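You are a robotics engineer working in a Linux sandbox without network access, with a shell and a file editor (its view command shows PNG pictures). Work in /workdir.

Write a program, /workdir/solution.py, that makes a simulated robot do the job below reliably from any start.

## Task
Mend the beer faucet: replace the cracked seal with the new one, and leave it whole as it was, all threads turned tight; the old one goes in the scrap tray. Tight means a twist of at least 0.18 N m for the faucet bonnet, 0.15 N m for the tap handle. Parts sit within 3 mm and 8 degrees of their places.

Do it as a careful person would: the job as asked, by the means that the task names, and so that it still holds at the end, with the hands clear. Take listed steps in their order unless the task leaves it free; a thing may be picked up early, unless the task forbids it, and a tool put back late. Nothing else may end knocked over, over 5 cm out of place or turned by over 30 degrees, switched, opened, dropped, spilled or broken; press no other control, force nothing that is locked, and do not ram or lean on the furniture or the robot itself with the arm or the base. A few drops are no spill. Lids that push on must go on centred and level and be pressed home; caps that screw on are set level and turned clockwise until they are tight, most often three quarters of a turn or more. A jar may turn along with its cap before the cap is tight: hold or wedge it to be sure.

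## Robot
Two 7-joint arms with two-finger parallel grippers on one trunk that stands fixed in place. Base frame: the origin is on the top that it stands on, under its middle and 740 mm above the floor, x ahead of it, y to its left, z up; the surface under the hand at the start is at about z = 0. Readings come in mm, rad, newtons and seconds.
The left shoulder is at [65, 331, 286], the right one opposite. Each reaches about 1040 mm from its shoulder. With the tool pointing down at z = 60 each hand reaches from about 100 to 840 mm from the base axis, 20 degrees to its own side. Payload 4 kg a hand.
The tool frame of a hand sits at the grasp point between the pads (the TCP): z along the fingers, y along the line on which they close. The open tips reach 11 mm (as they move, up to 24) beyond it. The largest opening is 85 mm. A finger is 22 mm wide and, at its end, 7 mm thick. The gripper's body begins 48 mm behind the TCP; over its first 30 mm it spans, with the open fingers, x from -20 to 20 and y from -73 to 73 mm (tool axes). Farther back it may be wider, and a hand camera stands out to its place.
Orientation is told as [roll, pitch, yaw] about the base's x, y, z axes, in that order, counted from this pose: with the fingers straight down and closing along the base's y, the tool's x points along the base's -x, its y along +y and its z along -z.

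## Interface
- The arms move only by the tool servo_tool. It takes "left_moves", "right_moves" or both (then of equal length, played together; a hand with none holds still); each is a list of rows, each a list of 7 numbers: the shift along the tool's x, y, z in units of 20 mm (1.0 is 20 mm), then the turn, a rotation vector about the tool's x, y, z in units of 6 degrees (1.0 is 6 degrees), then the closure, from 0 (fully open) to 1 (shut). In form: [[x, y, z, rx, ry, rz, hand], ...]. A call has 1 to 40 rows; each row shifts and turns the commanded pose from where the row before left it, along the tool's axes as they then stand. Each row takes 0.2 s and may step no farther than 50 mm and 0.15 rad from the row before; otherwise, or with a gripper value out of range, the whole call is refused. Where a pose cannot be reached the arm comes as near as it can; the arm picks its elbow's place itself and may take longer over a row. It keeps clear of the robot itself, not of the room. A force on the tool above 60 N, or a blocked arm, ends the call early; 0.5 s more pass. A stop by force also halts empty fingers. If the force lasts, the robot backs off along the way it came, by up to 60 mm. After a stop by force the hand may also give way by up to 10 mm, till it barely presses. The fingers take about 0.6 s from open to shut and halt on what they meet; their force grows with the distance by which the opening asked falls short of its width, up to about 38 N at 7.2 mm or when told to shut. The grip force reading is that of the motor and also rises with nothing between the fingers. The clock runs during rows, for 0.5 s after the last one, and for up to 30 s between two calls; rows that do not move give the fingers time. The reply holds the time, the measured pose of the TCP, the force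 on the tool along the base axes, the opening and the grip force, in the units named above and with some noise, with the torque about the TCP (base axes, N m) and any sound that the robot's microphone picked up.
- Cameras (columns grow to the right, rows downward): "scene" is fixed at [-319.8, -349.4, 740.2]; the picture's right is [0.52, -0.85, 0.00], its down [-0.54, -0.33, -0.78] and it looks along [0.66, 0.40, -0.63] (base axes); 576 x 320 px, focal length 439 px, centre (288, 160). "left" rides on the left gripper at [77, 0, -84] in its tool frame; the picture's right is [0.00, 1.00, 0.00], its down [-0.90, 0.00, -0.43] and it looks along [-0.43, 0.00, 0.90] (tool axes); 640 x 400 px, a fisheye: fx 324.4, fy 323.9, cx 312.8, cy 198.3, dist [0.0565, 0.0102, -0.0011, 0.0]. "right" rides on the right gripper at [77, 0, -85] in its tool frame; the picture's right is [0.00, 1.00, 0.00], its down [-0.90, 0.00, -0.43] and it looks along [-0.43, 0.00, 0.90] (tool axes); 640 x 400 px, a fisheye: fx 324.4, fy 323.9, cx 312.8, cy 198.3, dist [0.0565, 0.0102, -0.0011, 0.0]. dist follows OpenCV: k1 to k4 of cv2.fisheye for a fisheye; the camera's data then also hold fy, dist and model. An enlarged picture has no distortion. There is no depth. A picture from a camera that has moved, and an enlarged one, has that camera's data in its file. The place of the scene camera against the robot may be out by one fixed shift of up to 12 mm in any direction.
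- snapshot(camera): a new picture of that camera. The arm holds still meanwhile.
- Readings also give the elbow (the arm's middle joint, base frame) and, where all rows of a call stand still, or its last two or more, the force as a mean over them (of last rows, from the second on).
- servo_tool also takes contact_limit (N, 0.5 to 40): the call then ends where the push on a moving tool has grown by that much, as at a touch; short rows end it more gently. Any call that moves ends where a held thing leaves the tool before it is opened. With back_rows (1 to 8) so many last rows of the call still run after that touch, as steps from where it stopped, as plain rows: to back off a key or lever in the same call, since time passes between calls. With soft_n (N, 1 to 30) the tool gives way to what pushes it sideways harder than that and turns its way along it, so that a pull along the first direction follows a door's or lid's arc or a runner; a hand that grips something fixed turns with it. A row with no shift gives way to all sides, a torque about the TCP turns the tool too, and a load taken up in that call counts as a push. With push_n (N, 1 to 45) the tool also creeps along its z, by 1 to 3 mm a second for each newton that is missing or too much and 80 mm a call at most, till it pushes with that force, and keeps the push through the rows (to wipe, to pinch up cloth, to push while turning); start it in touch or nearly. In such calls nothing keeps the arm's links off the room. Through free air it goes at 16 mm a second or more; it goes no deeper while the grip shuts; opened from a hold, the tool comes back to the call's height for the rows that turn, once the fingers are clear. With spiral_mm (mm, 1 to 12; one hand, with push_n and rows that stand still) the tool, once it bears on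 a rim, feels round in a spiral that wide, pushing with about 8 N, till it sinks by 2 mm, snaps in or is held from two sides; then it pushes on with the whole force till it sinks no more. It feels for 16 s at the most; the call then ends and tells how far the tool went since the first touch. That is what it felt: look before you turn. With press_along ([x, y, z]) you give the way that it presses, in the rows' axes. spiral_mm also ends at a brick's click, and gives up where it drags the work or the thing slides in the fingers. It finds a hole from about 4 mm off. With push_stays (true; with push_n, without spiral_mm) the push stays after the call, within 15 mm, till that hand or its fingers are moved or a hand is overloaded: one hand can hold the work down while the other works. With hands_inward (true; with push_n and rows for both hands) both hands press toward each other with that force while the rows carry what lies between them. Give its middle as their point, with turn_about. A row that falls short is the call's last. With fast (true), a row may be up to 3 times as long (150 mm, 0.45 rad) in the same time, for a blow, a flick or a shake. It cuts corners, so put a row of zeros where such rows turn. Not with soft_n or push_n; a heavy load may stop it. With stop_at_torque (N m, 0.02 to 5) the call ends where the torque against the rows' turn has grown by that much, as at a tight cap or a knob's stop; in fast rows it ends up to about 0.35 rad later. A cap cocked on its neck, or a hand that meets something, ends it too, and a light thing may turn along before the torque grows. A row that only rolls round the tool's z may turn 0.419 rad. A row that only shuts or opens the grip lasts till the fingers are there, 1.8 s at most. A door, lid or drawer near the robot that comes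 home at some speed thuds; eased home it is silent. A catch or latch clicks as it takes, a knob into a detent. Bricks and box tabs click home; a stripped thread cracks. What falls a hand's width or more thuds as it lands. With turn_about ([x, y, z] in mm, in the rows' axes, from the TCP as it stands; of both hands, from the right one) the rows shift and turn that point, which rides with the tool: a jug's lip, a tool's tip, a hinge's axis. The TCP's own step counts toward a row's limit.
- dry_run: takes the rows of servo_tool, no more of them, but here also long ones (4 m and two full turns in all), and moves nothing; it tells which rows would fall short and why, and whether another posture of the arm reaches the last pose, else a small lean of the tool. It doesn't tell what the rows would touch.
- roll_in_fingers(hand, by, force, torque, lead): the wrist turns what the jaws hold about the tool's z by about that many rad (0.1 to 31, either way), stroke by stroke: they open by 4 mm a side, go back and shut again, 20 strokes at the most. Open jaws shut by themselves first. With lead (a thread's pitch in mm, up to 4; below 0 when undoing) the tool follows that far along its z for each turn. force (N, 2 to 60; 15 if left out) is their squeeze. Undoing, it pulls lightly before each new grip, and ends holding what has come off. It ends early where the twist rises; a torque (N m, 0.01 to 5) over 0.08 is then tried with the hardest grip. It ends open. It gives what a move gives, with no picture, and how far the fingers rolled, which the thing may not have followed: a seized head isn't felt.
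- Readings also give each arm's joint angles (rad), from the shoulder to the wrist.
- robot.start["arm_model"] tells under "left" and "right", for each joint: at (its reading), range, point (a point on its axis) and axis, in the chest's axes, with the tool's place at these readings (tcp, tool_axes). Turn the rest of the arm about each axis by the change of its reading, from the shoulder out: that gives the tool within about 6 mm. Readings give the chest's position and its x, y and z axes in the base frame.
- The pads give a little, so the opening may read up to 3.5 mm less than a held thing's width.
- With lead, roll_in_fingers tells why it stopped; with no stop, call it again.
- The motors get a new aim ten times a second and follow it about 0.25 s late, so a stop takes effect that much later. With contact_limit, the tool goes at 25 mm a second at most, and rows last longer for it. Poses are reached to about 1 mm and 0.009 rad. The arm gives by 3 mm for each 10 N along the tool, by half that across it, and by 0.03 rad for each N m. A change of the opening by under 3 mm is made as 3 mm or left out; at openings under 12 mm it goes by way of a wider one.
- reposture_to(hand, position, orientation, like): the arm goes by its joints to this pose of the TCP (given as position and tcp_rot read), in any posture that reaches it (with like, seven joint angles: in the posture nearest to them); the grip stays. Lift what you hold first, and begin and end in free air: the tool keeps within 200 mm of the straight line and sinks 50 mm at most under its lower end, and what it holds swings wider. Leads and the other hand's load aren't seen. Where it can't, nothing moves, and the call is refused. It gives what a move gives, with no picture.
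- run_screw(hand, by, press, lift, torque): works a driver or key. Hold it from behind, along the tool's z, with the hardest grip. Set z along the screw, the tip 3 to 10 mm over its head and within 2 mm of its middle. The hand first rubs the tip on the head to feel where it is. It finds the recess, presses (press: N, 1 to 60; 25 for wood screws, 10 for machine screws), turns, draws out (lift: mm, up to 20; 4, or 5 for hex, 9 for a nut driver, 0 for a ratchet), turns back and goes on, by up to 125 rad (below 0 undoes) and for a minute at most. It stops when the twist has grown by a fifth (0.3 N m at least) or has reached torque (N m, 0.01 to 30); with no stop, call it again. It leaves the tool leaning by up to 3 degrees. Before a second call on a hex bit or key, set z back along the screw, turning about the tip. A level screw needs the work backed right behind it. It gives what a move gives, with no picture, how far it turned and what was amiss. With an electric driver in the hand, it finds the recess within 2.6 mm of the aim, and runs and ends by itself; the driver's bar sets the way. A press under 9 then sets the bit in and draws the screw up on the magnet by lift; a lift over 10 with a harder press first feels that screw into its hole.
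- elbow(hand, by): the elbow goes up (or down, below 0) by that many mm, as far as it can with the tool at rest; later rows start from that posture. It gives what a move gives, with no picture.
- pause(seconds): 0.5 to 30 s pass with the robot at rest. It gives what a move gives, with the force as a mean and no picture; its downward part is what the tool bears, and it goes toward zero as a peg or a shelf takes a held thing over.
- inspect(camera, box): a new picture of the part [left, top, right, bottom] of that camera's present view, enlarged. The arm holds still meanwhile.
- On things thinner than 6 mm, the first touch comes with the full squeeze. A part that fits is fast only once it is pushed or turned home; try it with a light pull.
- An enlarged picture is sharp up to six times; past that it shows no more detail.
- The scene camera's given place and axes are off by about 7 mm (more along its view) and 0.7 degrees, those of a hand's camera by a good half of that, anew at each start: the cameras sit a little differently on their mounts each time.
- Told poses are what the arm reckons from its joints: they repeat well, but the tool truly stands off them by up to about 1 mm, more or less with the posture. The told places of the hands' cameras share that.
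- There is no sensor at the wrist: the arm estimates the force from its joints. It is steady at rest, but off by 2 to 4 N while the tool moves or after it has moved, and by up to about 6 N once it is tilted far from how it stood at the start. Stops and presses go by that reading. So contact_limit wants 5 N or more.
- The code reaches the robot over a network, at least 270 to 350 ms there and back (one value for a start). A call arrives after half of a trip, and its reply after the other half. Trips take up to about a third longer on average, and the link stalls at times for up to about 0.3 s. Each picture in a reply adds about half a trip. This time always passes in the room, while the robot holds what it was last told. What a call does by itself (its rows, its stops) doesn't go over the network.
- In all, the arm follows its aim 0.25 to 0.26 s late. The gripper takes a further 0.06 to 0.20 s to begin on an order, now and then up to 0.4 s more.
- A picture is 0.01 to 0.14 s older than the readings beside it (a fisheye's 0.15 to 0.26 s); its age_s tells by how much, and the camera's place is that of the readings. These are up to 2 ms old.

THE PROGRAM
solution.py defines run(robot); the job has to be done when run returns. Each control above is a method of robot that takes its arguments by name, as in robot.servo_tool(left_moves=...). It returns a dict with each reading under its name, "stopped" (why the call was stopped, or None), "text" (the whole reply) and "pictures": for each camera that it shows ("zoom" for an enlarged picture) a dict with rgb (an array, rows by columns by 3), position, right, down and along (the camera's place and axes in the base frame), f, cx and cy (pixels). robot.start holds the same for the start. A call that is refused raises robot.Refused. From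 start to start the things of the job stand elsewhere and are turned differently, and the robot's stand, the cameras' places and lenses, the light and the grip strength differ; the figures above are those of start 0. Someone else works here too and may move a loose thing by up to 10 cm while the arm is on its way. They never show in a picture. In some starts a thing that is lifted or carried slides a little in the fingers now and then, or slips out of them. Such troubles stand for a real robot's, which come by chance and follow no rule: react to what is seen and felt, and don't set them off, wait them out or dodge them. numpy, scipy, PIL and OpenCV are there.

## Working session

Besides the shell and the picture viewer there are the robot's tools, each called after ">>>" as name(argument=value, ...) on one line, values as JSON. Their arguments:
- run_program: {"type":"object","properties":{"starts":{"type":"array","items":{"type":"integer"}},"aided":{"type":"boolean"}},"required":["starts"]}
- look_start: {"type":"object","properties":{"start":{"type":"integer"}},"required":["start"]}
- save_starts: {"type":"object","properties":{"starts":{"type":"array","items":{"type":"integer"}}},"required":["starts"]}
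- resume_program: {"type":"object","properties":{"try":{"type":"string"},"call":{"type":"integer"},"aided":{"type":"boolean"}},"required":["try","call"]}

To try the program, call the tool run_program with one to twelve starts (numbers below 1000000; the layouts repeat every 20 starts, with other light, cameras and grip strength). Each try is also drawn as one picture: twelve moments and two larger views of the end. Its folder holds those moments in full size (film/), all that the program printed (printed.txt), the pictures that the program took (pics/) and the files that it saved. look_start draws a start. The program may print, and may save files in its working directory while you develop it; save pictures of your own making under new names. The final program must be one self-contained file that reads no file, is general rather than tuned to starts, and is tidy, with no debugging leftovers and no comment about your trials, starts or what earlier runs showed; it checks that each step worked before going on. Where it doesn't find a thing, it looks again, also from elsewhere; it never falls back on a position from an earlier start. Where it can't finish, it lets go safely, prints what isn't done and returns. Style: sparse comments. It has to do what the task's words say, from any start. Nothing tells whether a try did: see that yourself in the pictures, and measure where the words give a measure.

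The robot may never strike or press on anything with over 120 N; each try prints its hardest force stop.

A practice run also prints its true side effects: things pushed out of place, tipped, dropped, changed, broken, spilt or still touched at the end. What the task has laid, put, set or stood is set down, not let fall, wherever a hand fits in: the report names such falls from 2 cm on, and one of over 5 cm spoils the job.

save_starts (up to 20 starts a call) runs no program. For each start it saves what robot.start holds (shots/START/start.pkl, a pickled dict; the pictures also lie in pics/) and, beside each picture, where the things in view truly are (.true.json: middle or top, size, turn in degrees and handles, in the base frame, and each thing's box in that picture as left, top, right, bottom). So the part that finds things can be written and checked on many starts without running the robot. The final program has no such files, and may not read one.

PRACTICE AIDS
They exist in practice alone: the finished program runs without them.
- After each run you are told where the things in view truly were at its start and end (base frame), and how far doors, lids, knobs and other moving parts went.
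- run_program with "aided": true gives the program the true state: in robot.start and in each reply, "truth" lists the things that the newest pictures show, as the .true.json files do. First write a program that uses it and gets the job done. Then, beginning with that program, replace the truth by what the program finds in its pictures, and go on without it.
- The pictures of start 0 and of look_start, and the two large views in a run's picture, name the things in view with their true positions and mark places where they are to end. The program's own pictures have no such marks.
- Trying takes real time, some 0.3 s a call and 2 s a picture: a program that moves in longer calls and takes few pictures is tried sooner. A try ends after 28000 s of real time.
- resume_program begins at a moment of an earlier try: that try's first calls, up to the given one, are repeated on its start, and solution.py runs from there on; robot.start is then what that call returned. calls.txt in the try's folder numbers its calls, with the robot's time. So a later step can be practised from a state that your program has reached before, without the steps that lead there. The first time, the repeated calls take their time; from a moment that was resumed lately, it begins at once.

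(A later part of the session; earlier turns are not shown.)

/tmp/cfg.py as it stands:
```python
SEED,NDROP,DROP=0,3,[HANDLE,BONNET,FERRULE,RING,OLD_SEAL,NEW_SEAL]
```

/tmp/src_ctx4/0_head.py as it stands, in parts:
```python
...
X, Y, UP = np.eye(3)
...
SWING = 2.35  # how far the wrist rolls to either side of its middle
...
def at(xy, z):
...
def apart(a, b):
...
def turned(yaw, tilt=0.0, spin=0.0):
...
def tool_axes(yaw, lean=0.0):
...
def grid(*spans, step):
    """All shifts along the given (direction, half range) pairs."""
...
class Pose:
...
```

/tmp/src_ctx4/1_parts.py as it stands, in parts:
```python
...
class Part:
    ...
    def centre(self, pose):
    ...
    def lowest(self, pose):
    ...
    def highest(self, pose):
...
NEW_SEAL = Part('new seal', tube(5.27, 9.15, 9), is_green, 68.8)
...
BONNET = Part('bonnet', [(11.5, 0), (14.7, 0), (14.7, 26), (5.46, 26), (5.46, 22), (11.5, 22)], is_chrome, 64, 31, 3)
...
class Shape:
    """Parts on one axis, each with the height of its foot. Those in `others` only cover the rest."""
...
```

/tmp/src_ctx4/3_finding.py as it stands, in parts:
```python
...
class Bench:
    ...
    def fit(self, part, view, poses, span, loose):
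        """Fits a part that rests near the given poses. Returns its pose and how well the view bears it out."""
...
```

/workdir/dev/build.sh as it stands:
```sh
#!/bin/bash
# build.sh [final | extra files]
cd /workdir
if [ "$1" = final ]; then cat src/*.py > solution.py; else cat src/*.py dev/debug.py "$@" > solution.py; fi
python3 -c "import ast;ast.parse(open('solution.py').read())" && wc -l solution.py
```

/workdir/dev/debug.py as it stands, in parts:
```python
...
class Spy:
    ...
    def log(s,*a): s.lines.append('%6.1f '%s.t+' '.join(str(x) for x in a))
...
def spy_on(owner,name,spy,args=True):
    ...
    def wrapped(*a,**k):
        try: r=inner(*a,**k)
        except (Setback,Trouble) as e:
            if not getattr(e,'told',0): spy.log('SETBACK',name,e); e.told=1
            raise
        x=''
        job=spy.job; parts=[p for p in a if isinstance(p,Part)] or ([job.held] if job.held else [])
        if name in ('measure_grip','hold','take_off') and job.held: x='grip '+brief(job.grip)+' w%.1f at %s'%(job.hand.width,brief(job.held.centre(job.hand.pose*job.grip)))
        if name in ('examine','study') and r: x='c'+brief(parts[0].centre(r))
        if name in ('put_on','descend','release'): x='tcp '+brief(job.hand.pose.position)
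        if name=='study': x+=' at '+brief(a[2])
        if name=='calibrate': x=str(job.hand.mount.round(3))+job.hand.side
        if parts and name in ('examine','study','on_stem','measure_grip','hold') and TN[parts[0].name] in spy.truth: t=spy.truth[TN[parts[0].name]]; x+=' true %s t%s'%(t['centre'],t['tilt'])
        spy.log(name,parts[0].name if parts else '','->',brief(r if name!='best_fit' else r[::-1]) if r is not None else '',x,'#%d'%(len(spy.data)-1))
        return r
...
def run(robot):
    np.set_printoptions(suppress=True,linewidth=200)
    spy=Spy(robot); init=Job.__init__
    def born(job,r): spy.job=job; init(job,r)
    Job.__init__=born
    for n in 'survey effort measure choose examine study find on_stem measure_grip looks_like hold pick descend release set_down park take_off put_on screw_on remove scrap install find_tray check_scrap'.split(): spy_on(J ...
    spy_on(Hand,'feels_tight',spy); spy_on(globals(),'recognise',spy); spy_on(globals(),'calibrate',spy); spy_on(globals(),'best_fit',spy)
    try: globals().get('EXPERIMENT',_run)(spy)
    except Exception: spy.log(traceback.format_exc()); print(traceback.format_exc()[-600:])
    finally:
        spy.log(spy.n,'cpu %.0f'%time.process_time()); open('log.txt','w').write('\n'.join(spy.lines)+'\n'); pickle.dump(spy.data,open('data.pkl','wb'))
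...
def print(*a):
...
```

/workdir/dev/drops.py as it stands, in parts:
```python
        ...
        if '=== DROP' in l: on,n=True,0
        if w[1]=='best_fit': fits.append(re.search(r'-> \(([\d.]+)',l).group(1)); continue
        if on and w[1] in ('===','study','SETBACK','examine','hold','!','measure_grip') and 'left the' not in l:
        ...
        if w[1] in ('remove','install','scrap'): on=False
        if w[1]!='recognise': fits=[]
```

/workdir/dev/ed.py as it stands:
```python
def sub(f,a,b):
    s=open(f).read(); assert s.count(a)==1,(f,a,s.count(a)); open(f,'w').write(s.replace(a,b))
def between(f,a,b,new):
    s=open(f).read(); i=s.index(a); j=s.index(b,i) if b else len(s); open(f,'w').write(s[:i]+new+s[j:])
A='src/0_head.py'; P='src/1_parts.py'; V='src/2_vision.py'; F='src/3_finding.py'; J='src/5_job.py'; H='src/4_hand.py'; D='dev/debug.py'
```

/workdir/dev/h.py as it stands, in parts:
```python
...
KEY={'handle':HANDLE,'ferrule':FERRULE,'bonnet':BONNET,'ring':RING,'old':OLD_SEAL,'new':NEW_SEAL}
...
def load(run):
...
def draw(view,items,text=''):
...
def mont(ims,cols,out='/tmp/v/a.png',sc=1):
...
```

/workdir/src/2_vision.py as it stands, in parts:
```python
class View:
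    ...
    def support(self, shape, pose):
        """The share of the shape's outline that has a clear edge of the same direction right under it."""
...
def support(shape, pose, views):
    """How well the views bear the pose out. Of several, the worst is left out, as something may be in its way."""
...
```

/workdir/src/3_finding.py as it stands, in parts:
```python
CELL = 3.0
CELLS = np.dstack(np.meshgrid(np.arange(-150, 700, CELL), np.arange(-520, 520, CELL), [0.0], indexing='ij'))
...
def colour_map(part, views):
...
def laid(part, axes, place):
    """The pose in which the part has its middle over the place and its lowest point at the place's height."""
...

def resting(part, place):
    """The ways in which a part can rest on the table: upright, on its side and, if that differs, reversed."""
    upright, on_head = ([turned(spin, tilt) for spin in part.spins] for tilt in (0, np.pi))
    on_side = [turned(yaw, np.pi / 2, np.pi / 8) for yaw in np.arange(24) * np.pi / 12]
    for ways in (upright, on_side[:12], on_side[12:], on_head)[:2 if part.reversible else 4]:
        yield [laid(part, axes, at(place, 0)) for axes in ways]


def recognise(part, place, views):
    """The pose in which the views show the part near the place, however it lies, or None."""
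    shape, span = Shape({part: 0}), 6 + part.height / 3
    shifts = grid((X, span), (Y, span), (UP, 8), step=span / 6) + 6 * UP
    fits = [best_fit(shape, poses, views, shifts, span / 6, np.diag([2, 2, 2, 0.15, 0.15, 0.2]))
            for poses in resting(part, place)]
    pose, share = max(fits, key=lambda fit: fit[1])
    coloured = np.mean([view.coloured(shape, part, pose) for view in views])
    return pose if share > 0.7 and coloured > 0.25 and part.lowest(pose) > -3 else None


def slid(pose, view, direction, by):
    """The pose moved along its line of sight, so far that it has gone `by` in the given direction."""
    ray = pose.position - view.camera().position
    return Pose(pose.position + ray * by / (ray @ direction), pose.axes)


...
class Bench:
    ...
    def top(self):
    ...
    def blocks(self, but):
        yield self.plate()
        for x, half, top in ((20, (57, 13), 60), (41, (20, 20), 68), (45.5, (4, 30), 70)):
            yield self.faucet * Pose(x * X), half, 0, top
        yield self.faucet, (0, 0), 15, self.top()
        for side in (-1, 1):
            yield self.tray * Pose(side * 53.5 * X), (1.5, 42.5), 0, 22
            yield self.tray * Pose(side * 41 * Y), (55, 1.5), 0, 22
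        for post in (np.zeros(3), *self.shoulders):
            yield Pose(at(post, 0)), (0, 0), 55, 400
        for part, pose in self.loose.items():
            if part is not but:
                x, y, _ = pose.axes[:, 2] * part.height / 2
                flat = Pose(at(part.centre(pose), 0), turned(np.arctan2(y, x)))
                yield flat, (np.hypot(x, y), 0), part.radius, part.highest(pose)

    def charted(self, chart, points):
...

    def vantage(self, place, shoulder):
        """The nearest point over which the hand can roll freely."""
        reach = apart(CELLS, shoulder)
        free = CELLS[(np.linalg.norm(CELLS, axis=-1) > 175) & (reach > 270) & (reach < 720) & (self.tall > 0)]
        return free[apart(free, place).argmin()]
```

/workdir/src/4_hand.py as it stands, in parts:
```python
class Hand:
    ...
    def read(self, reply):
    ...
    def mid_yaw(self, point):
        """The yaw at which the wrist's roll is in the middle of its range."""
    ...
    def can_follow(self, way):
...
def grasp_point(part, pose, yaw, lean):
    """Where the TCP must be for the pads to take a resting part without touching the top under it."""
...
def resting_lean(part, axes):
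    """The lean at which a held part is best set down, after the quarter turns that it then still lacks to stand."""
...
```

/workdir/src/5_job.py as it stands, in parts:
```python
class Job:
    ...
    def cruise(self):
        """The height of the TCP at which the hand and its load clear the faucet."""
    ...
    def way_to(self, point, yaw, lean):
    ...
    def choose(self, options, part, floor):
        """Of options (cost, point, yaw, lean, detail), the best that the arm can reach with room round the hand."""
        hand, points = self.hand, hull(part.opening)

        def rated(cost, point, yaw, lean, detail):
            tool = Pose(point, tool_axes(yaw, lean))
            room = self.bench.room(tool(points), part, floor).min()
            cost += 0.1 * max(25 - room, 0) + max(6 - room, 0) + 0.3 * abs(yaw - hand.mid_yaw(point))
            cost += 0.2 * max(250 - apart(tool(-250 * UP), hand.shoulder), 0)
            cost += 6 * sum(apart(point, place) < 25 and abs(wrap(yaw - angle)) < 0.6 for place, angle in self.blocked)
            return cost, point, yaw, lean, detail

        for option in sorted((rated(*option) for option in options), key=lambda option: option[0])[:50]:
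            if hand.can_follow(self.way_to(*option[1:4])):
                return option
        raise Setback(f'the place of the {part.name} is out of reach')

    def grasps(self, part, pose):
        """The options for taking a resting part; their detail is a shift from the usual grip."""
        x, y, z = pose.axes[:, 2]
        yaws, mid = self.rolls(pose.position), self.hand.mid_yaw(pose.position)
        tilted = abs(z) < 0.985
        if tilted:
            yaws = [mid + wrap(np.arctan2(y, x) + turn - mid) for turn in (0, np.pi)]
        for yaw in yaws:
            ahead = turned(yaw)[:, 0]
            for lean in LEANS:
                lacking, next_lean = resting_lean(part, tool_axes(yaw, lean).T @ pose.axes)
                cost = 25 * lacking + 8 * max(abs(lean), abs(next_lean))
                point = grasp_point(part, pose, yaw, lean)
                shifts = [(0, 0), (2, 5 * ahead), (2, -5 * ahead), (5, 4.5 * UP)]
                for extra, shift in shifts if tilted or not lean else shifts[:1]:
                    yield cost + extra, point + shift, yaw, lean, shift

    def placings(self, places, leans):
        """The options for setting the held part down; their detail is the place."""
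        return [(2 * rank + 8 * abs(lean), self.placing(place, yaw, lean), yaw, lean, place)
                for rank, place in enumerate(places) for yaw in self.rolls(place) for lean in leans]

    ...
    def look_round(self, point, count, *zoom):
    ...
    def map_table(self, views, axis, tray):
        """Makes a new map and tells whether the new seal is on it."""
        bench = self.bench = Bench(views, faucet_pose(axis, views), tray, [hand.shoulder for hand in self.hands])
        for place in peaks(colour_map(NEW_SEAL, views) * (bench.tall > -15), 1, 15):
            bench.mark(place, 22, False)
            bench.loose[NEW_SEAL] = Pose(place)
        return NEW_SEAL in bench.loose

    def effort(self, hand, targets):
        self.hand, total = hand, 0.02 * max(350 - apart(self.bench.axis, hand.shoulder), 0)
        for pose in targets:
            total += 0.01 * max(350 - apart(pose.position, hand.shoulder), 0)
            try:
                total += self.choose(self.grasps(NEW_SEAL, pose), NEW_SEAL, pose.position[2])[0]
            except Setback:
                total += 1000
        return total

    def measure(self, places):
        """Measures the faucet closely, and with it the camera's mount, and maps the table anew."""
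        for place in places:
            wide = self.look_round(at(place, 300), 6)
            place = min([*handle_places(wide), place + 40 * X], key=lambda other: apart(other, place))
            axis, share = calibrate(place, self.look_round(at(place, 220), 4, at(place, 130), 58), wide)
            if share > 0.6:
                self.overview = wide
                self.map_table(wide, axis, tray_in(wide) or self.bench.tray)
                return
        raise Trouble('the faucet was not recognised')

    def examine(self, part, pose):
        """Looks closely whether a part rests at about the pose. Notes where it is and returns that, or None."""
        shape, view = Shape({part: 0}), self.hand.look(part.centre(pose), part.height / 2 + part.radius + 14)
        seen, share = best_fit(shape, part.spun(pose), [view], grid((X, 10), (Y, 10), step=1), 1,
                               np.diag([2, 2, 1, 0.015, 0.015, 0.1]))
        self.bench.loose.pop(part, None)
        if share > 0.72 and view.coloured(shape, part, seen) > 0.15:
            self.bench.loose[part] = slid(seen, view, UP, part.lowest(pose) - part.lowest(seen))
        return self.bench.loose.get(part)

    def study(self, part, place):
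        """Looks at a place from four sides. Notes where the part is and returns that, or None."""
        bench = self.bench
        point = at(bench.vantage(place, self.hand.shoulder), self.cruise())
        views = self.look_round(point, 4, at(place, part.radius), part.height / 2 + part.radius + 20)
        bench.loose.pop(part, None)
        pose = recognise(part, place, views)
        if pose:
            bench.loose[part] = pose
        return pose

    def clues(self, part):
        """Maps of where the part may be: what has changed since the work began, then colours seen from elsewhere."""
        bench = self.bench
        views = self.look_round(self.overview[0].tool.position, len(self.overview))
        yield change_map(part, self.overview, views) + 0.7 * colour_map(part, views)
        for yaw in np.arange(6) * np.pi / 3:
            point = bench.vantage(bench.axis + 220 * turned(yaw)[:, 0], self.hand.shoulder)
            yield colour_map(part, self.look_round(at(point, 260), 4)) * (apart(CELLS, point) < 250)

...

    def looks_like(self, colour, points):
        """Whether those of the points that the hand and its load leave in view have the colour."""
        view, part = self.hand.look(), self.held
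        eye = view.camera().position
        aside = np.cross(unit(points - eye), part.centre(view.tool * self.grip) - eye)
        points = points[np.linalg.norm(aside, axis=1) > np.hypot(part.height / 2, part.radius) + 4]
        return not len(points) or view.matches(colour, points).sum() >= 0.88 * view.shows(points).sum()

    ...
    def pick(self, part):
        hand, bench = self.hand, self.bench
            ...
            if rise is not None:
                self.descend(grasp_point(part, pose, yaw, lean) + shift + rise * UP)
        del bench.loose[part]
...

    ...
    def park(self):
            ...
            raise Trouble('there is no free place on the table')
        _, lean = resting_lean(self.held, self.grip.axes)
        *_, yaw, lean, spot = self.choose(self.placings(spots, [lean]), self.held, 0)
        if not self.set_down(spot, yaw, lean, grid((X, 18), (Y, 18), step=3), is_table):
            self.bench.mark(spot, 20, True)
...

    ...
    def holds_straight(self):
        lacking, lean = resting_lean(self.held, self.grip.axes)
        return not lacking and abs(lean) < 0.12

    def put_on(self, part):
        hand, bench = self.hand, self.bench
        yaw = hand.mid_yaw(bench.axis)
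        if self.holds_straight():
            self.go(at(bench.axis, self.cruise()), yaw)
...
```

```bash
cd /workdir && cat > dev/lg.py <<'E'
import sys,re
# lg.py run t0 t1 [max]
t0,t1=float(sys.argv[2]),float(sys.argv[3]); N=int(sys.argv[4]) if len(sys.argv)>4 else 40; fits=[]; n=0; dry=0
for l in open(f'runs/{sys.argv[1]}/log.txt'):
    w=l.split()
    if len(w)<2 or not re.match(r'[\d.]+$',w[0]) or not t0<=float(w[0])<=t1: continue
    if w[1]=='best_fit': fits.append(re.search(r'-> \(([\d.]+)',l).group(1)); continue
    if w[1]=='dry': dry+=1; continue
    if w[1] in ('recognise','find','looks_like','release','pick','park') and 'False' not in l: continue
    l=re.sub(r'\s+',' ',l); l=re.sub(r'(examine|study)(.*?)-> P\(\[.*?\] ',r'\1\2',l).replace('.0,',',').replace('.0]',']').replace('[ ','[').replace(' ]',']')
    print(l[:170],' '.join(fits[-4:]),f'dry{dry}' if dry else ''); fits=[]; dry=0; n+=1
    if n>=N: break
E
python3 dev/lg.py 018_start17 540 900 26; echo; python3 dev/lg.py 018_start18 740 1100 26; echo;  python3 dev/lg.py 018_start19 470 800 14
```

```text
 545.9 examine bonnet z[-0.13 0.99 0.01]) c[124.8 -120.7 14.8] true [125, -120, 15] t90 #85  0.86 
 545.9 set_down -> True #85   
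 545.9 SETBACK put_on the bonnet had to be gripped anew   
 545.9 choose bonnet -> (25.06, [124.8 -120.7 25.5], -4.58, 0, 0) #85   dry7
 551.2 examine bonnet z[-0.13 0.99 0.01]) c[124.7 -120.7 14.8] true [125, -120, 15] t90 #86  0.86 
 554.8 descend -> tcp [124.8 -120.8 61.2] #86   
 554.8 examine bonnet z[-0.13 0.99 0.01]) c[125.1 -120.6 14.8] true [125, -120, 15] t90 #87  0.87 
 558.4 descend -> tcp [124.9 -121. 25.3] #87   
 558.4 examine bonnet z[-0.13 0.99 0.]) c[125.2 -120.6 14.8] true [125, -120, 15] t90 #88  0.88 
 560.5 hold bonnet -> grip P([12.6 -0. 10.9] z[-1. 0. -0.01]) w29.3 at [124.7 -120.7 14.8] true [125, -119, 15] t90 #88   
 560.5 choose bonnet -> (0.05, [123. -121.3 25.6], -4.57, 0.01, [123. -121. 0.]) #88   
 565.4 measure_grip bonnet -> grip P([12.2 0.7 10.9] z[-1. -0.01 -0.]) w29.3 at [122.6 -120.5 54.2] true [123, -119, 54] t90 #91  0.88 
 575.1 examine bonnet z[-0.13 0.99 0.01]) c[114.2 -122.9 14.9] true [114, -122, 15] t90 #92  0.89 
 575.1 set_down -> True #92   
 575.1 SETBACK put_on the bonnet had to be gripped anew   
 575.1 choose bonnet -> (25.07, [114.2 -122.9 25.5], -4.58, 0, 0) #92   dry7
 580.4 examine bonnet z[-0.13 0.99 0.01]) c[114.2 -122.6 14.8] true [114, -122, 15] t90 #93  0.85 
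 583.9 descend -> tcp [114.1 -123.4 61.5] #93   
 583.9 examine bonnet z[-0.13 0.99 0.01]) c[113.9 -122.8 14.8] true [114, -122, 15] t90 #94  0.85 
 587.4 descend -> tcp [113.7 -122.7 25.2] #94   
 587.4 examine bonnet z[-0.13 0.99 0.]) c[114.2 -122.8 14.8] true [114, -122, 15] t90 #95  0.87 
 589.6 hold bonnet -> grip P([12.9 -0. 11.1] z[-1. 0. 0.]) w28.9 at [113.5 -122.9 14.8] true [113, -122, 15] t90 #95   
 589.6 choose bonnet -> (0.01, [123. -121.1 25.9], -4.57, -0.00, [123. -121. 0.]) #95   
 594.5 measure_grip bonnet -> grip P([12.4 0.5 11.1] z[-1. -0.01 0.01]) w28.9 at [122.9 -120.9 54.5] true [123, -120, 55] t90 #98  0.86 
 604.0 examine bonnet z[-0.13 0.99 0.01]) c[127. -121.3 14.9] true [127, -120, 15] t90 #99  0.86 
 604.0 set_down -> True #99   

 744.3 examine handle z[-0.35 -0.94 0.02]) c[243.2 158.2 13.8] true [243, 158, 13] t89 #113  0.98 
 744.3 set_down -> True #113   
 744.3 SETBACK put_on the handle had to be gripped anew   
 744.3 choose handle -> (25.15, [236.9 141.4 25.5], -1.93, 0, 0) #113   
 748.1 examine handle z[-0.35 -0.94 0.02]) c[242.9 157.7 13.9] true [243, 158, 13] t89 #114  0.98 
 751.5 descend -> tcp [236.8 141.1 60.2] #114   
 751.5 examine handle z[-0.35 -0.94 0.02]) c[242.7 157.9 13.8] true [243, 158, 13] t89 #115  0.98 
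 754.9 descend -> tcp [236.8 140.5 25.] #115   
 754.9 examine handle z[-0.35 -0.94 0.02]) c[242.8 158. 13.8] true [243, 158, 13] t89 #116  0.85 
 757.0 hold handle -> grip P([52.2 0. 13.] z[-1. -0. -0.02]) w26.5 at [243. 157.9 13.8] true [243, 158, 13] t89 #116   
 757.0 choose handle -> (0.18, [236.5 140.7 26.2], -1.93, 0.02, [243. 158. 0.]) #116   
 762.1 measure_grip handle -> grip P([52.3 -0.8 13.] z[-1. 0.01 -0.02]) w26.5 at [242.5 158.5 53.9] true [243, 159, 53] t90 #119  0.91 
 771.6 examine handle z[-0.35 -0.94 0.02]) c[242.8 158.1 13.8] true [243, 158, 13] t89 #120  0.98 
 771.6 set_down -> True #120   
 771.6 SETBACK put_on the handle had to be gripped anew   
 771.6 choose handle -> (25.15, [236.5 141.2 25.5], -1.93, 0, 0) #120   
 774.0 examine handle z[-0.35 -0.94 0.02]) c[242.9 158. 13.8] true [243, 158, 13] t89 #121  0.98 
 777.5 descend -> tcp [236.6 141.1 60.2] #121   
 777.5 examine handle z[-0.35 -0.94 0.02]) c[242.9 158.3 13.8] true [243, 158, 13] t89 #122  0.98 
 780.8 descend -> tcp [236.3 141.1 25.] #122   
 780.8 examine handle z[-0.35 -0.94 0.02]) c[242.7 158.3 13.8] true [243, 158, 13] t89 #123  0.87 
 782.9 hold handle -> grip P([52. -0. 12.5] z[-1. 0. -0.02]) w26.9 at [242.6 158.3 13.8] true [243, 159, 13] t89 #123   
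 782.9 choose handle -> (0.19, [236.6 140.9 25.7], -1.93, 0.02, [243. 158. 0.]) #123   
 788.0 measure_grip handle -> grip P([51.9 0.4 12.5] z[-1. -0.01 -0.03]) w26.9 at [243.5 157.7 54.1] true [244, 158, 53] t90 #126  0.93 
 797.5 examine handle z[-0.36 -0.93 0.02]) c[242.6 158.3 13.9] true [243, 158, 13] t89 #127  0.98 
 797.5 set_down -> True #127   

 471.1 put_on friction ring -> tcp [222.2 38.5 103.1] #71   
 472.6 on_stem friction ring -> 78 true [223, 40, 82] t0 #72  0.93 
 472.6 install friction ring -> #72   
 472.6 choose bonnet -> (30.93, [165.1 12.4 25.8], -1.77, -0.79, 0) #72   
 477.6 examine bonnet z[0.19 0.98 -0.01]) c[164.6 4.1 14.4] true [164, 5, 15] t90 #73  0.91 
 481.0 SETBACK descend something is in the way of the fingers   
 481.0 choose bonnet -> (30.76, [166.6 14.6 25.8], -4.90, 0.79, 0) #73   
 491.5 examine bonnet -> true [164, 5, 15] t90 #74  0.70 
 491.5 SETBACK pick the bonnet is not as it was last seen   
 523.2 study bonnet z[0.19 0.98 0.02]) c[163.7 4.7 15.6] at [162. 2. 0.] true [164, 5, 15] t90 #84  0.35 0.81 0.69 0.34 
 523.2 choose bonnet -> (31.70, [165.2 12.1 26.7], -4.90, 0.79, 0) #84   
 531.8 examine bonnet z[0.19 0.98 0.01]) c[164.7 5.1 15.3] true [164, 5, 15] t90 #85  0.85 
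 535.1 SETBACK descend something is in the way of the fingers   
 535.1 choose bonnet -> (36.63, [166.7 15.7 26.7], -1.76, -0.79, 0) #85   
```

```bash
cd /workdir && grep -h "calibrate" runs/018_start{8,3}/log.txt | cut -c1-150; grep -A3 "521.8 SETBACK" runs/018_start8/log.txt | cut -c1-200; python3 dev/show.py /tmp/v/a.png 4 0.8 018_start3:33,34,35,36 018_start19:33,34,73,74
```

```text
  85.5 calibrate  -> ([172.1  -8.6  -0. ], 0.92) [ 2.623 -0.572 -8.561 -0.002 -0.001  0.001]left #15
  82.4 calibrate  -> ([ 222.  -159.3   -0. ], 0.92) [-2.3    2.291  2.493 -0.004 -0.001  0.003]left #15
 521.8 SETBACK on_stem the friction ring is not on the stem
 546.1 SETBACK study the arm did not get where it was going
 569.0 SETBACK study the arm did not get where it was going
 592.2 SETBACK study the arm did not get where it was going
(1024, 2048, 3)
```

View /tmp/v/a.png

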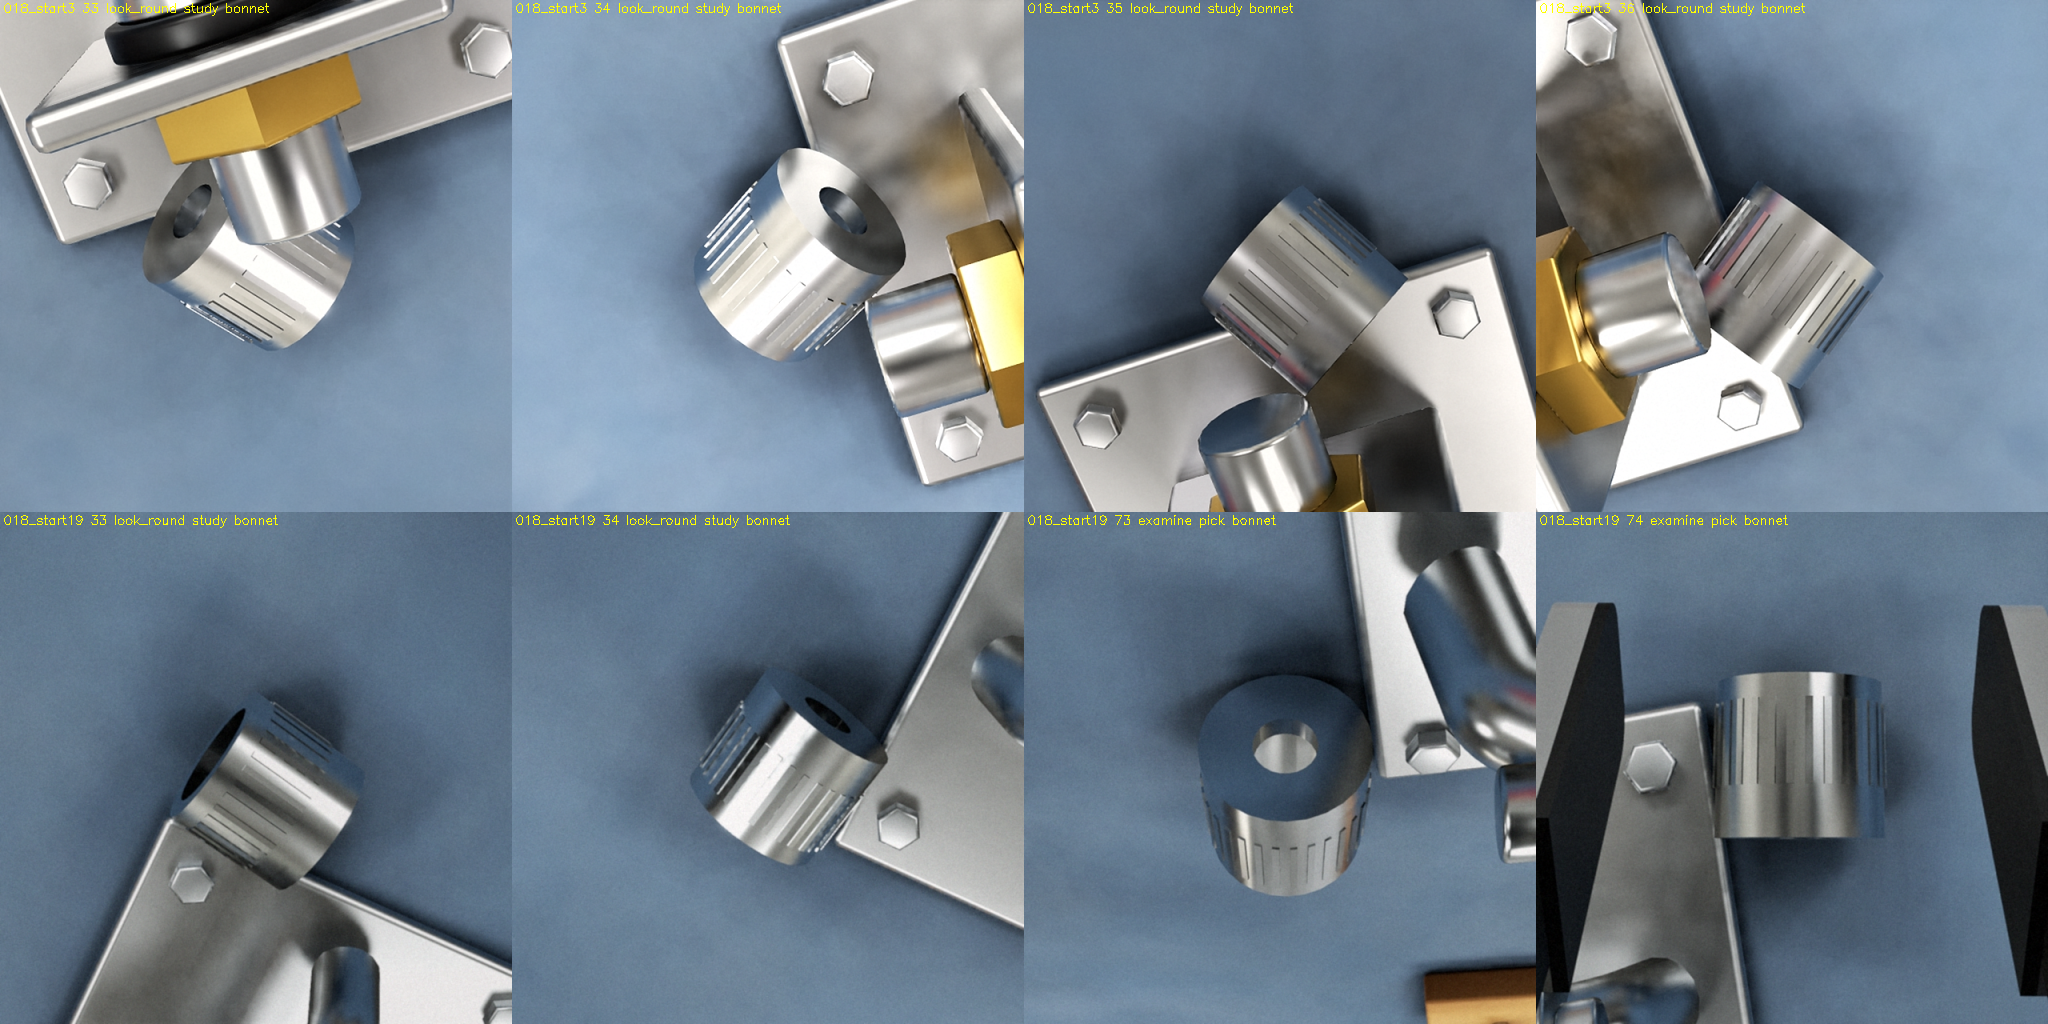

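```bash
cd /workdir && python3 - <<'E'
exec(open('dev/ed.py').read())
between(F,'def recognise(','def slid(','''def recognise(part, place, views):
    """The pose in which the views show the part near the place, however it lies, or None."""
    shape, span, slack = Shape({part: 0}), 6 + part.height / 3, np.diag([2, 2, 2, 0.15, 0.15, 0.2])
    shifts = grid((X, span), (Y, span), (UP, 8), step=span / 6) + 6 * UP
    fits = [best_fit(shape, poses, views, shifts, span / 6, slack) for poses in resting(part, place)]
    for pose, share in list(fits):
        if share > 0.36 and max(share for _, share in fits) < 0.9:
            tipped = [rotated(part, pose, turn) for turn in grid((X, 0.25), (Y, 0.25), (UP, 0.25), step=0.25)]
            fits.append(best_fit(shape, tipped, views, grid((X, 6), (Y, 6), (UP, 4), step=2), 2, slack))
    pose, share = max(fits, key=lambda fit: fit[1])
    coloured = np.mean([view.coloured(shape, part, pose) for view in views])
    return pose if share > 0.62 and coloured > 0.25 and part.lowest(pose) > -3 else None


''')
sub(F,'''def resting(''','''def rotated(part, pose, turn):
    """The pose turned about the part's middle by a rotation vector."""
    axes = Rotation.from_rotvec(turn).as_matrix() @ pose.axes
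    return Pose(part.centre(pose) - axes[:, 2] * part.height / 2, axes)


def resting(''')
E
cat > /tmp/t14.py <<'E'
exec(open('/workdir/dev/h.py').read())
import re
P={p.name:p for p in KEY.values()}; bf=best_fit
def best_fit(*a,**k):
    r=bf(*a,**k); print('%.2f'%r[1],end=' '); return r
for run in sys.argv[1:]:
    D=load(run); seen=set()
    for l in open(f'runs/{run}/log.txt'):
        m=re.search(r' study (.*?) ->.* at \[(.*?)\] true (\[.*?\]) t(\d+) #(\d+)',l)
        if m and m.group(2) not in seen and 'cracked' not in m.group(1):
            seen.add(m.group(2)); part=P[m.group(1)]; i=int(m.group(5)); t=time.time()
            r=recognise(part,np.array(m.group(2).split(),float),[e['view'] for e in D[i-3:i+1]])
            print(run,part.name,r and (part.centre(r),round(np.degrees(np.arccos(r.axes[2,2])))),m.group(3),m.group(4),'%.0fs'%(time.time()-t))
E
python3 /tmp/t14.py 018_start3 018_start19 018_start2 018_start17 018_start18
```

```text
0.32 0.51 0.48 0.30 0.56 0.56 018_start3 bonnet None [307.0, -173.0, 18.0] 74 4s
0.33 0.74 0.62 0.36 0.73 0.67 018_start19 bonnet (array([163.66,   4.93,  14.68]), 88) [164.0, 5.0, 15.0] 90 4s
0.95 0.35 018_start2 ferrule (array([302.21,  59.55,  11.24]), 1) [301.0, 59.0, 11.0] 0 1s
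0.35 0.80 0.72 0.38 0.82 0.73 0.37 018_start2 bonnet (array([199.05,  56.96,  15.2 ]), 89) [198.0, 56.0, 15.0] 90 5s
0.27 0.77 0.75 018_start2 friction ring (array([375.67, 210.82,   8.99]), 90) [375.0, 210.0, 9.0] 90 1s
0.33 0.64 0.72 0.34 0.63 0.72 018_start2 bonnet (array([233.86,  23.03,  15.29]), 89) [233.0, 22.0, 14.0] 90 4s
0.18 0.54 0.97 0.28 018_start17 handle (array([ 222.58, -114.85,   13.11]), 89) [222.0, -114.0, 13.0] 89 2s
0.33 0.86 0.76 0.34 0.86 0.75 018_start17 bonnet (array([208.26, 179.81,  15.47]), 89) [207.0, 181.0, 15.0] 90 3s
0.31 0.63 0.99 0.30 018_start18 handle (array([213.76, 119.77,  13.08]), 89) [214.0, 120.0, 13.0] 89 2s
0.14 0.30 018_start18 friction ring None [258.0, 82.0, 9.0] 0 1s
0.93 0.42 018_start18 friction ring (array([258.07,  81.81,   9.27]), 0) [258.0, 82.0, 9.0] 0 1s
1.00 0.35 018_start18 new seal (array([336.02,  88.79,   5.32]), 0) [336.0, 89.0, 5.0] 0 1s
1.00 0.30 018_start18 friction ring (array([273.23, 113.34,   5.04]), 1) [274.0, 114.0, 4.0] 0 1s
```

```bash
cd /workdir && cat > /tmp/t15.py <<'E'
exec(open('/workdir/dev/h.py').read())
D=load('018_start3'); V=[e['view'] for e in D[33:37]]; bf=best_fit; R=[]
def best_fit(*a,**k):
    r=bf(*a,**k); R.append(r); return r
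recognise(BONNET,np.array([312,-172,0.]),V); S=Shape({BONNET:0}); ims=[]
for p,s in R[-2:]:
    print(BONNET.centre(p),p.axes[:,2],s,[round(v.support(S,p),2) for v in V])
    ims+=[draw(v,[(S,p)]) for v in V]
mont(ims,4,sc=0.6)
E
python3 /tmp/t15.py
```

```text
[ 304.79 -174.03   12.03] [-0.49  0.86  0.14] 0.56166905 [np.float32(0.3), np.float32(0.58), np.float32(0.56), np.float32(0.54)]
[ 304.51 -170.45   16.25] [ 0.43 -0.85 -0.31] 0.56015456 [np.float32(0.22), np.float32(0.6), np.float32(0.74), np.float32(0.34)]
```

View /tmp/v/a.png

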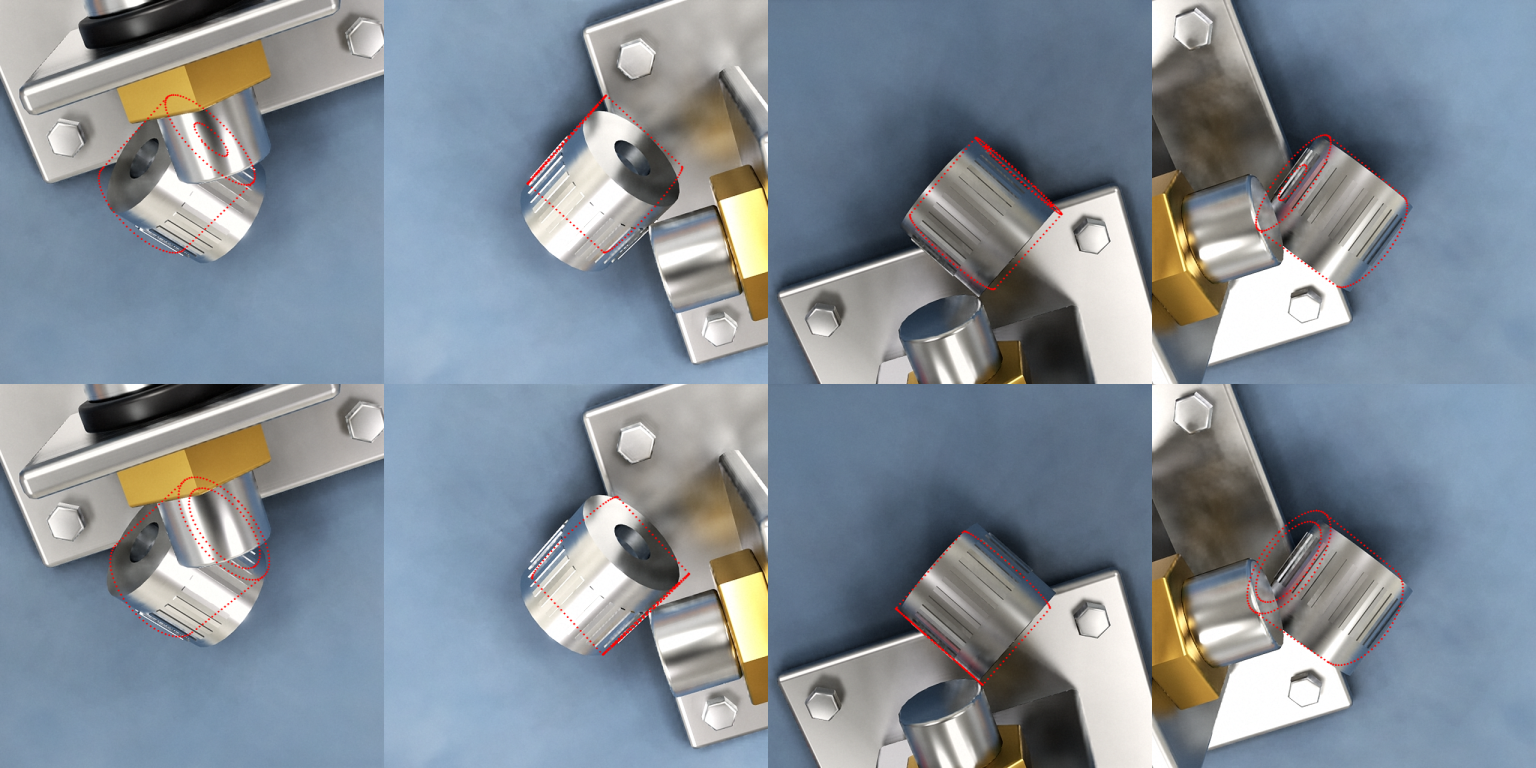

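```bash
cd /workdir && python3 - <<'E'
exec(open('dev/ed.py').read())
between(F,'def rotated(','def slid(','''def resting(part, place):
    """The ways in which a part can rest, flat or against an edge: upright, on its side and, if that differs, reversed."""
    yaws = np.arange(24) * np.pi / 12
    upright, on_head = ([turned(spin, tilt) for spin in part.spins] + [turned(yaw, tilt + 0.27) for yaw in yaws[::3]]
                        for tilt in (0, np.pi))
    on_side = [turned(yaw, np.pi / 2 + tilt, np.pi / 8) for yaw in yaws for tilt in (-0.25, 0, 0.25)]
    for ways in (upright, on_side[:36], on_side[36:], on_head)[:2 if part.reversible else 4]:
        yield [laid(part, axes, at(place, 0)) for axes in ways]


def recognise(part, place, views):
    """The pose in which the views show the part near the place, however it lies, or None."""
    shape, span = Shape({part: 0}), 6 + part.height / 3
    shifts = grid((X, span), (Y, span), (UP, 8), step=span / 6) + 6 * UP
    fits = [best_fit(shape, poses, views, shifts, span / 6, np.diag([2, 2, 2, 0.15, 0.15, 0.2]), 6)
            for poses in resting(part, place)]
    pose, share = max(fits, key=lambda fit: fit[1])
    coloured = np.mean([view.coloured(shape, part, pose) for view in views])
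    return pose if share > 0.65 and coloured > 0.25 and part.lowest(pose) > -3 else None


''')
E
python3 /tmp/t14.py 018_start3 018_start19 018_start2 018_start17 018_start18
```

```text
0.37 0.80 0.88 0.37 018_start3 bonnet (array([ 306.71, -172.42,   19.43]), 74) [307.0, -173.0, 18.0] 74 7s
0.42 0.74 0.62 0.39 018_start19 bonnet (array([163.66,   4.93,  14.68]), 88) [164.0, 5.0, 15.0] 90 6s
0.95 0.36 018_start2 ferrule (array([302.31,  59.66,  11.13]), 2) [301.0, 59.0, 11.0] 0 2s
0.40 0.80 0.72 0.38 018_start2 bonnet (array([199.1 ,  56.88,  15.36]), 89) [198.0, 56.0, 15.0] 90 6s
0.31 0.77 018_start2 friction ring (array([375.67, 210.82,   8.99]), 90) [375.0, 210.0, 9.0] 90 2s
0.33 0.64 0.72 0.33 018_start2 bonnet (array([233.86,  23.03,  15.22]), 89) [233.0, 22.0, 14.0] 90 7s
0.21 0.54 0.97 0.28 018_start17 handle (array([ 222.58, -114.85,   13.11]), 89) [222.0, -114.0, 13.0] 89 5s
0.38 0.86 0.76 0.36 018_start17 bonnet (array([208.14, 179.86,  15.18]), 90) [207.0, 181.0, 15.0] 90 6s
0.31 0.63 0.99 0.32 018_start18 handle (array([213.76, 119.77,  13.08]), 89) [214.0, 120.0, 13.0] 89 5s
0.18 0.31 018_start18 friction ring None [258.0, 82.0, 9.0] 0 2s
0.93 0.44 018_start18 friction ring (array([258.07,  81.82,   9.29]), 0) [258.0, 82.0, 9.0] 0 2s
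1.00 0.35 018_start18 new seal (array([336.02,  88.78,   5.34]), 0) [336.0, 89.0, 5.0] 0 2s
1.00 0.38 018_start18 friction ring (array([273.23, 113.34,   5.04]), 1) [274.0, 114.0, 4.0] 0 2s
```

```bash
cd /workdir && python3 - <<'E'
exec(open('dev/ed.py').read())
between(F,'    def vantage(',None,'''    def open_air(self, place, shoulder):
        """Points near the place over which the hand has room to roll, nearest first."""
        cells = CELLS[::8, ::8].reshape(-1, 3) + (place - CELLS[0, 0]) % (8 * CELL) * (X + Y)
        free = (apart(cells, np.zeros(3)) > 175) & (self.charted(self.tall, cells) > 0) & (apart(cells, shoulder) < 760)
        for post in self.shoulders:
            free &= apart(cells, post) > 240
        return sorted(cells[free], key=lambda cell: apart(cell, place))[:25]


''')
sub(F,'''        yield self.faucet, (0, 0), 15, self.top()
''','''        for bolt in grid((X, 1), (Y, 1), step=1)[[0, 2, 6, 8]] * [50, 40, 0] + 18 * X:
            yield self.faucet * Pose(bolt), (0, 0), 6, 9
        yield self.faucet, (0, 0), 15, self.top()
'''.replace("grid((X, 1), (Y, 1), step=1)[[0, 2, 6, 8]] * [50, 40, 0] + 18 * X","((-32, -40, 0), (-32, 40, 0), (68, -40, 0), (68, 40, 0))"))
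sub(J,'''            cost += 0.1 * max(25 - room, 0) + max(6 - room, 0) + 0.3 * abs(yaw - hand.mid_yaw(point))
            cost += 0.2 * max(250 - apart(tool(-250 * UP), hand.shoulder), 0)
''','''            cost += 0.1 * max(25 - room, 0) + max(6 - room, 0) + 6 * max(-room, 0)
            cost += 0.3 * abs(yaw - hand.mid_yaw(point)) + 0.2 * max(250 - apart(tool(-250 * UP), hand.shoulder), 0)
''')
sub(J,"            if hand.can_follow(self.way_to(*option[1:4])):","            if option[0] < 150 and hand.can_follow(self.way_to(*option[1:4])):")
between(J,"                shifts = [(0, 0), (2, 5 * ahead)","    def placings",'''                for shift in shifts if tilted or not lean else shifts[:1]:
                    yield cost + np.abs(shift) @ [0.4, 0.4, 1], point + turned(yaw) @ shift, yaw, lean, shift

    def grasp_cost(self, part, pose):
        try:
            return self.choose(self.grasps(part, pose), part, part.lowest(pose))[0]
        except Setback:
            return 1000.0

''')
sub(J,'''        for yaw in yaws:
            ahead = turned(yaw)[:, 0]
''','''        shifts = [0 * X, 5 * X, -5 * X, 4.5 * UP]
        if part.highest(pose) - part.lowest(pose) > 22:
            shifts.append(8.5 * UP)
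        for yaw in yaws:
''')
sub(J,"grasp_point(part, pose, yaw, lean) + shift + rise * UP","grasp_point(part, pose, yaw, lean) + turned(yaw) @ shift + rise * UP")
between(J,"    def effort(","    def measure(",'''    def effort(self, hand, targets):
        self.hand = hand
        cramped = [max(350 - apart(pose.position, hand.shoulder), 0) for pose in [self.bench.faucet] * 2 + targets]
        return 0.01 * sum(cramped) + sum(self.grasp_cost(NEW_SEAL, pose) for pose in targets)

''')
sub(J,'''        _, lean = resting_lean(self.held, self.grip.axes)
        *_, yaw, lean, spot = self.choose(self.placings(spots, [lean]), self.held, 0)
''','''        lacking, lean = resting_lean(self.held, self.grip.axes)
        options = self.placings(spots, [lean])
        if lacking:  # it has to be taken up again at a slant
            options = [(cost + self.grasp_cost(self.held, Pose(point, tool_axes(yaw, lean)) * self.grip),
                        point, yaw, lean, spot) for cost, point, yaw, _, spot in options[::2]]
        *_, yaw, lean, spot = self.choose(options, self.held, 0)
''')
sub(J,'''    def study(self, part, place):''','''    def vantage(self, place, z):
        """The nearest point at which the hand can roll right round."""
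        for cell in self.bench.open_air(place, self.hand.shoulder):
            point, mid = at(cell, z), self.hand.mid_yaw(cell)
            if self.hand.can_follow([*self.way_to(point, mid - SWING, 0), (point, mid + SWING, 0)]):
                return point
        return self.overview[0].tool.position

    def study(self, part, place):''')
sub(J,"at(bench.vantage(place, self.hand.shoulder), self.cruise())","self.vantage(place, self.cruise())")
sub(J,'''            point = bench.vantage(bench.axis + 220 * turned(yaw)[:, 0], self.hand.shoulder)
            yield colour_map(part, self.look_round(at(point, 260), 4)) * (apart(CELLS, point) < 250)''','''            point = self.vantage(self.bench.axis + 220 * turned(yaw)[:, 0], 260)
            yield colour_map(part, self.look_round(point, 4)) * (apart(CELLS, point) < 250)''')
sub(J,'''        bench = self.bench
        views = self.look_round(self.overview''','''        views = self.look_round(self.overview''')
sub(J,"if share > 0.72 and view.coloured(shape, part, seen) > 0.15:","if share > 0.64 and view.coloured(shape, part, seen) > 0.15:")
sub(D,"choose examine study","examine study")
sub(D,"spy_on(Hand,'feels_tight',spy);","spy_on(Hand,'feels_tight',spy); spy_on(Job,'choose',spy);")
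sub(D,"        x=''\n","        x=''\n        if name=='choose' and sys._getframe(1).f_code.co_name=='grasp_cost': return r\n")
sub(D,"if not getattr(e,'told',0):","if not getattr(e,'told',0) and sys._getframe(1).f_code.co_name!='grasp_cost':")
E
echo "SEED,NDROP,DROP=1,2,[HANDLE,BONNET]" > /tmp/cfg.py; dev/build.sh dev/exp_drop.py /tmp/cfg.py
```

```text
1419 solution.py
```

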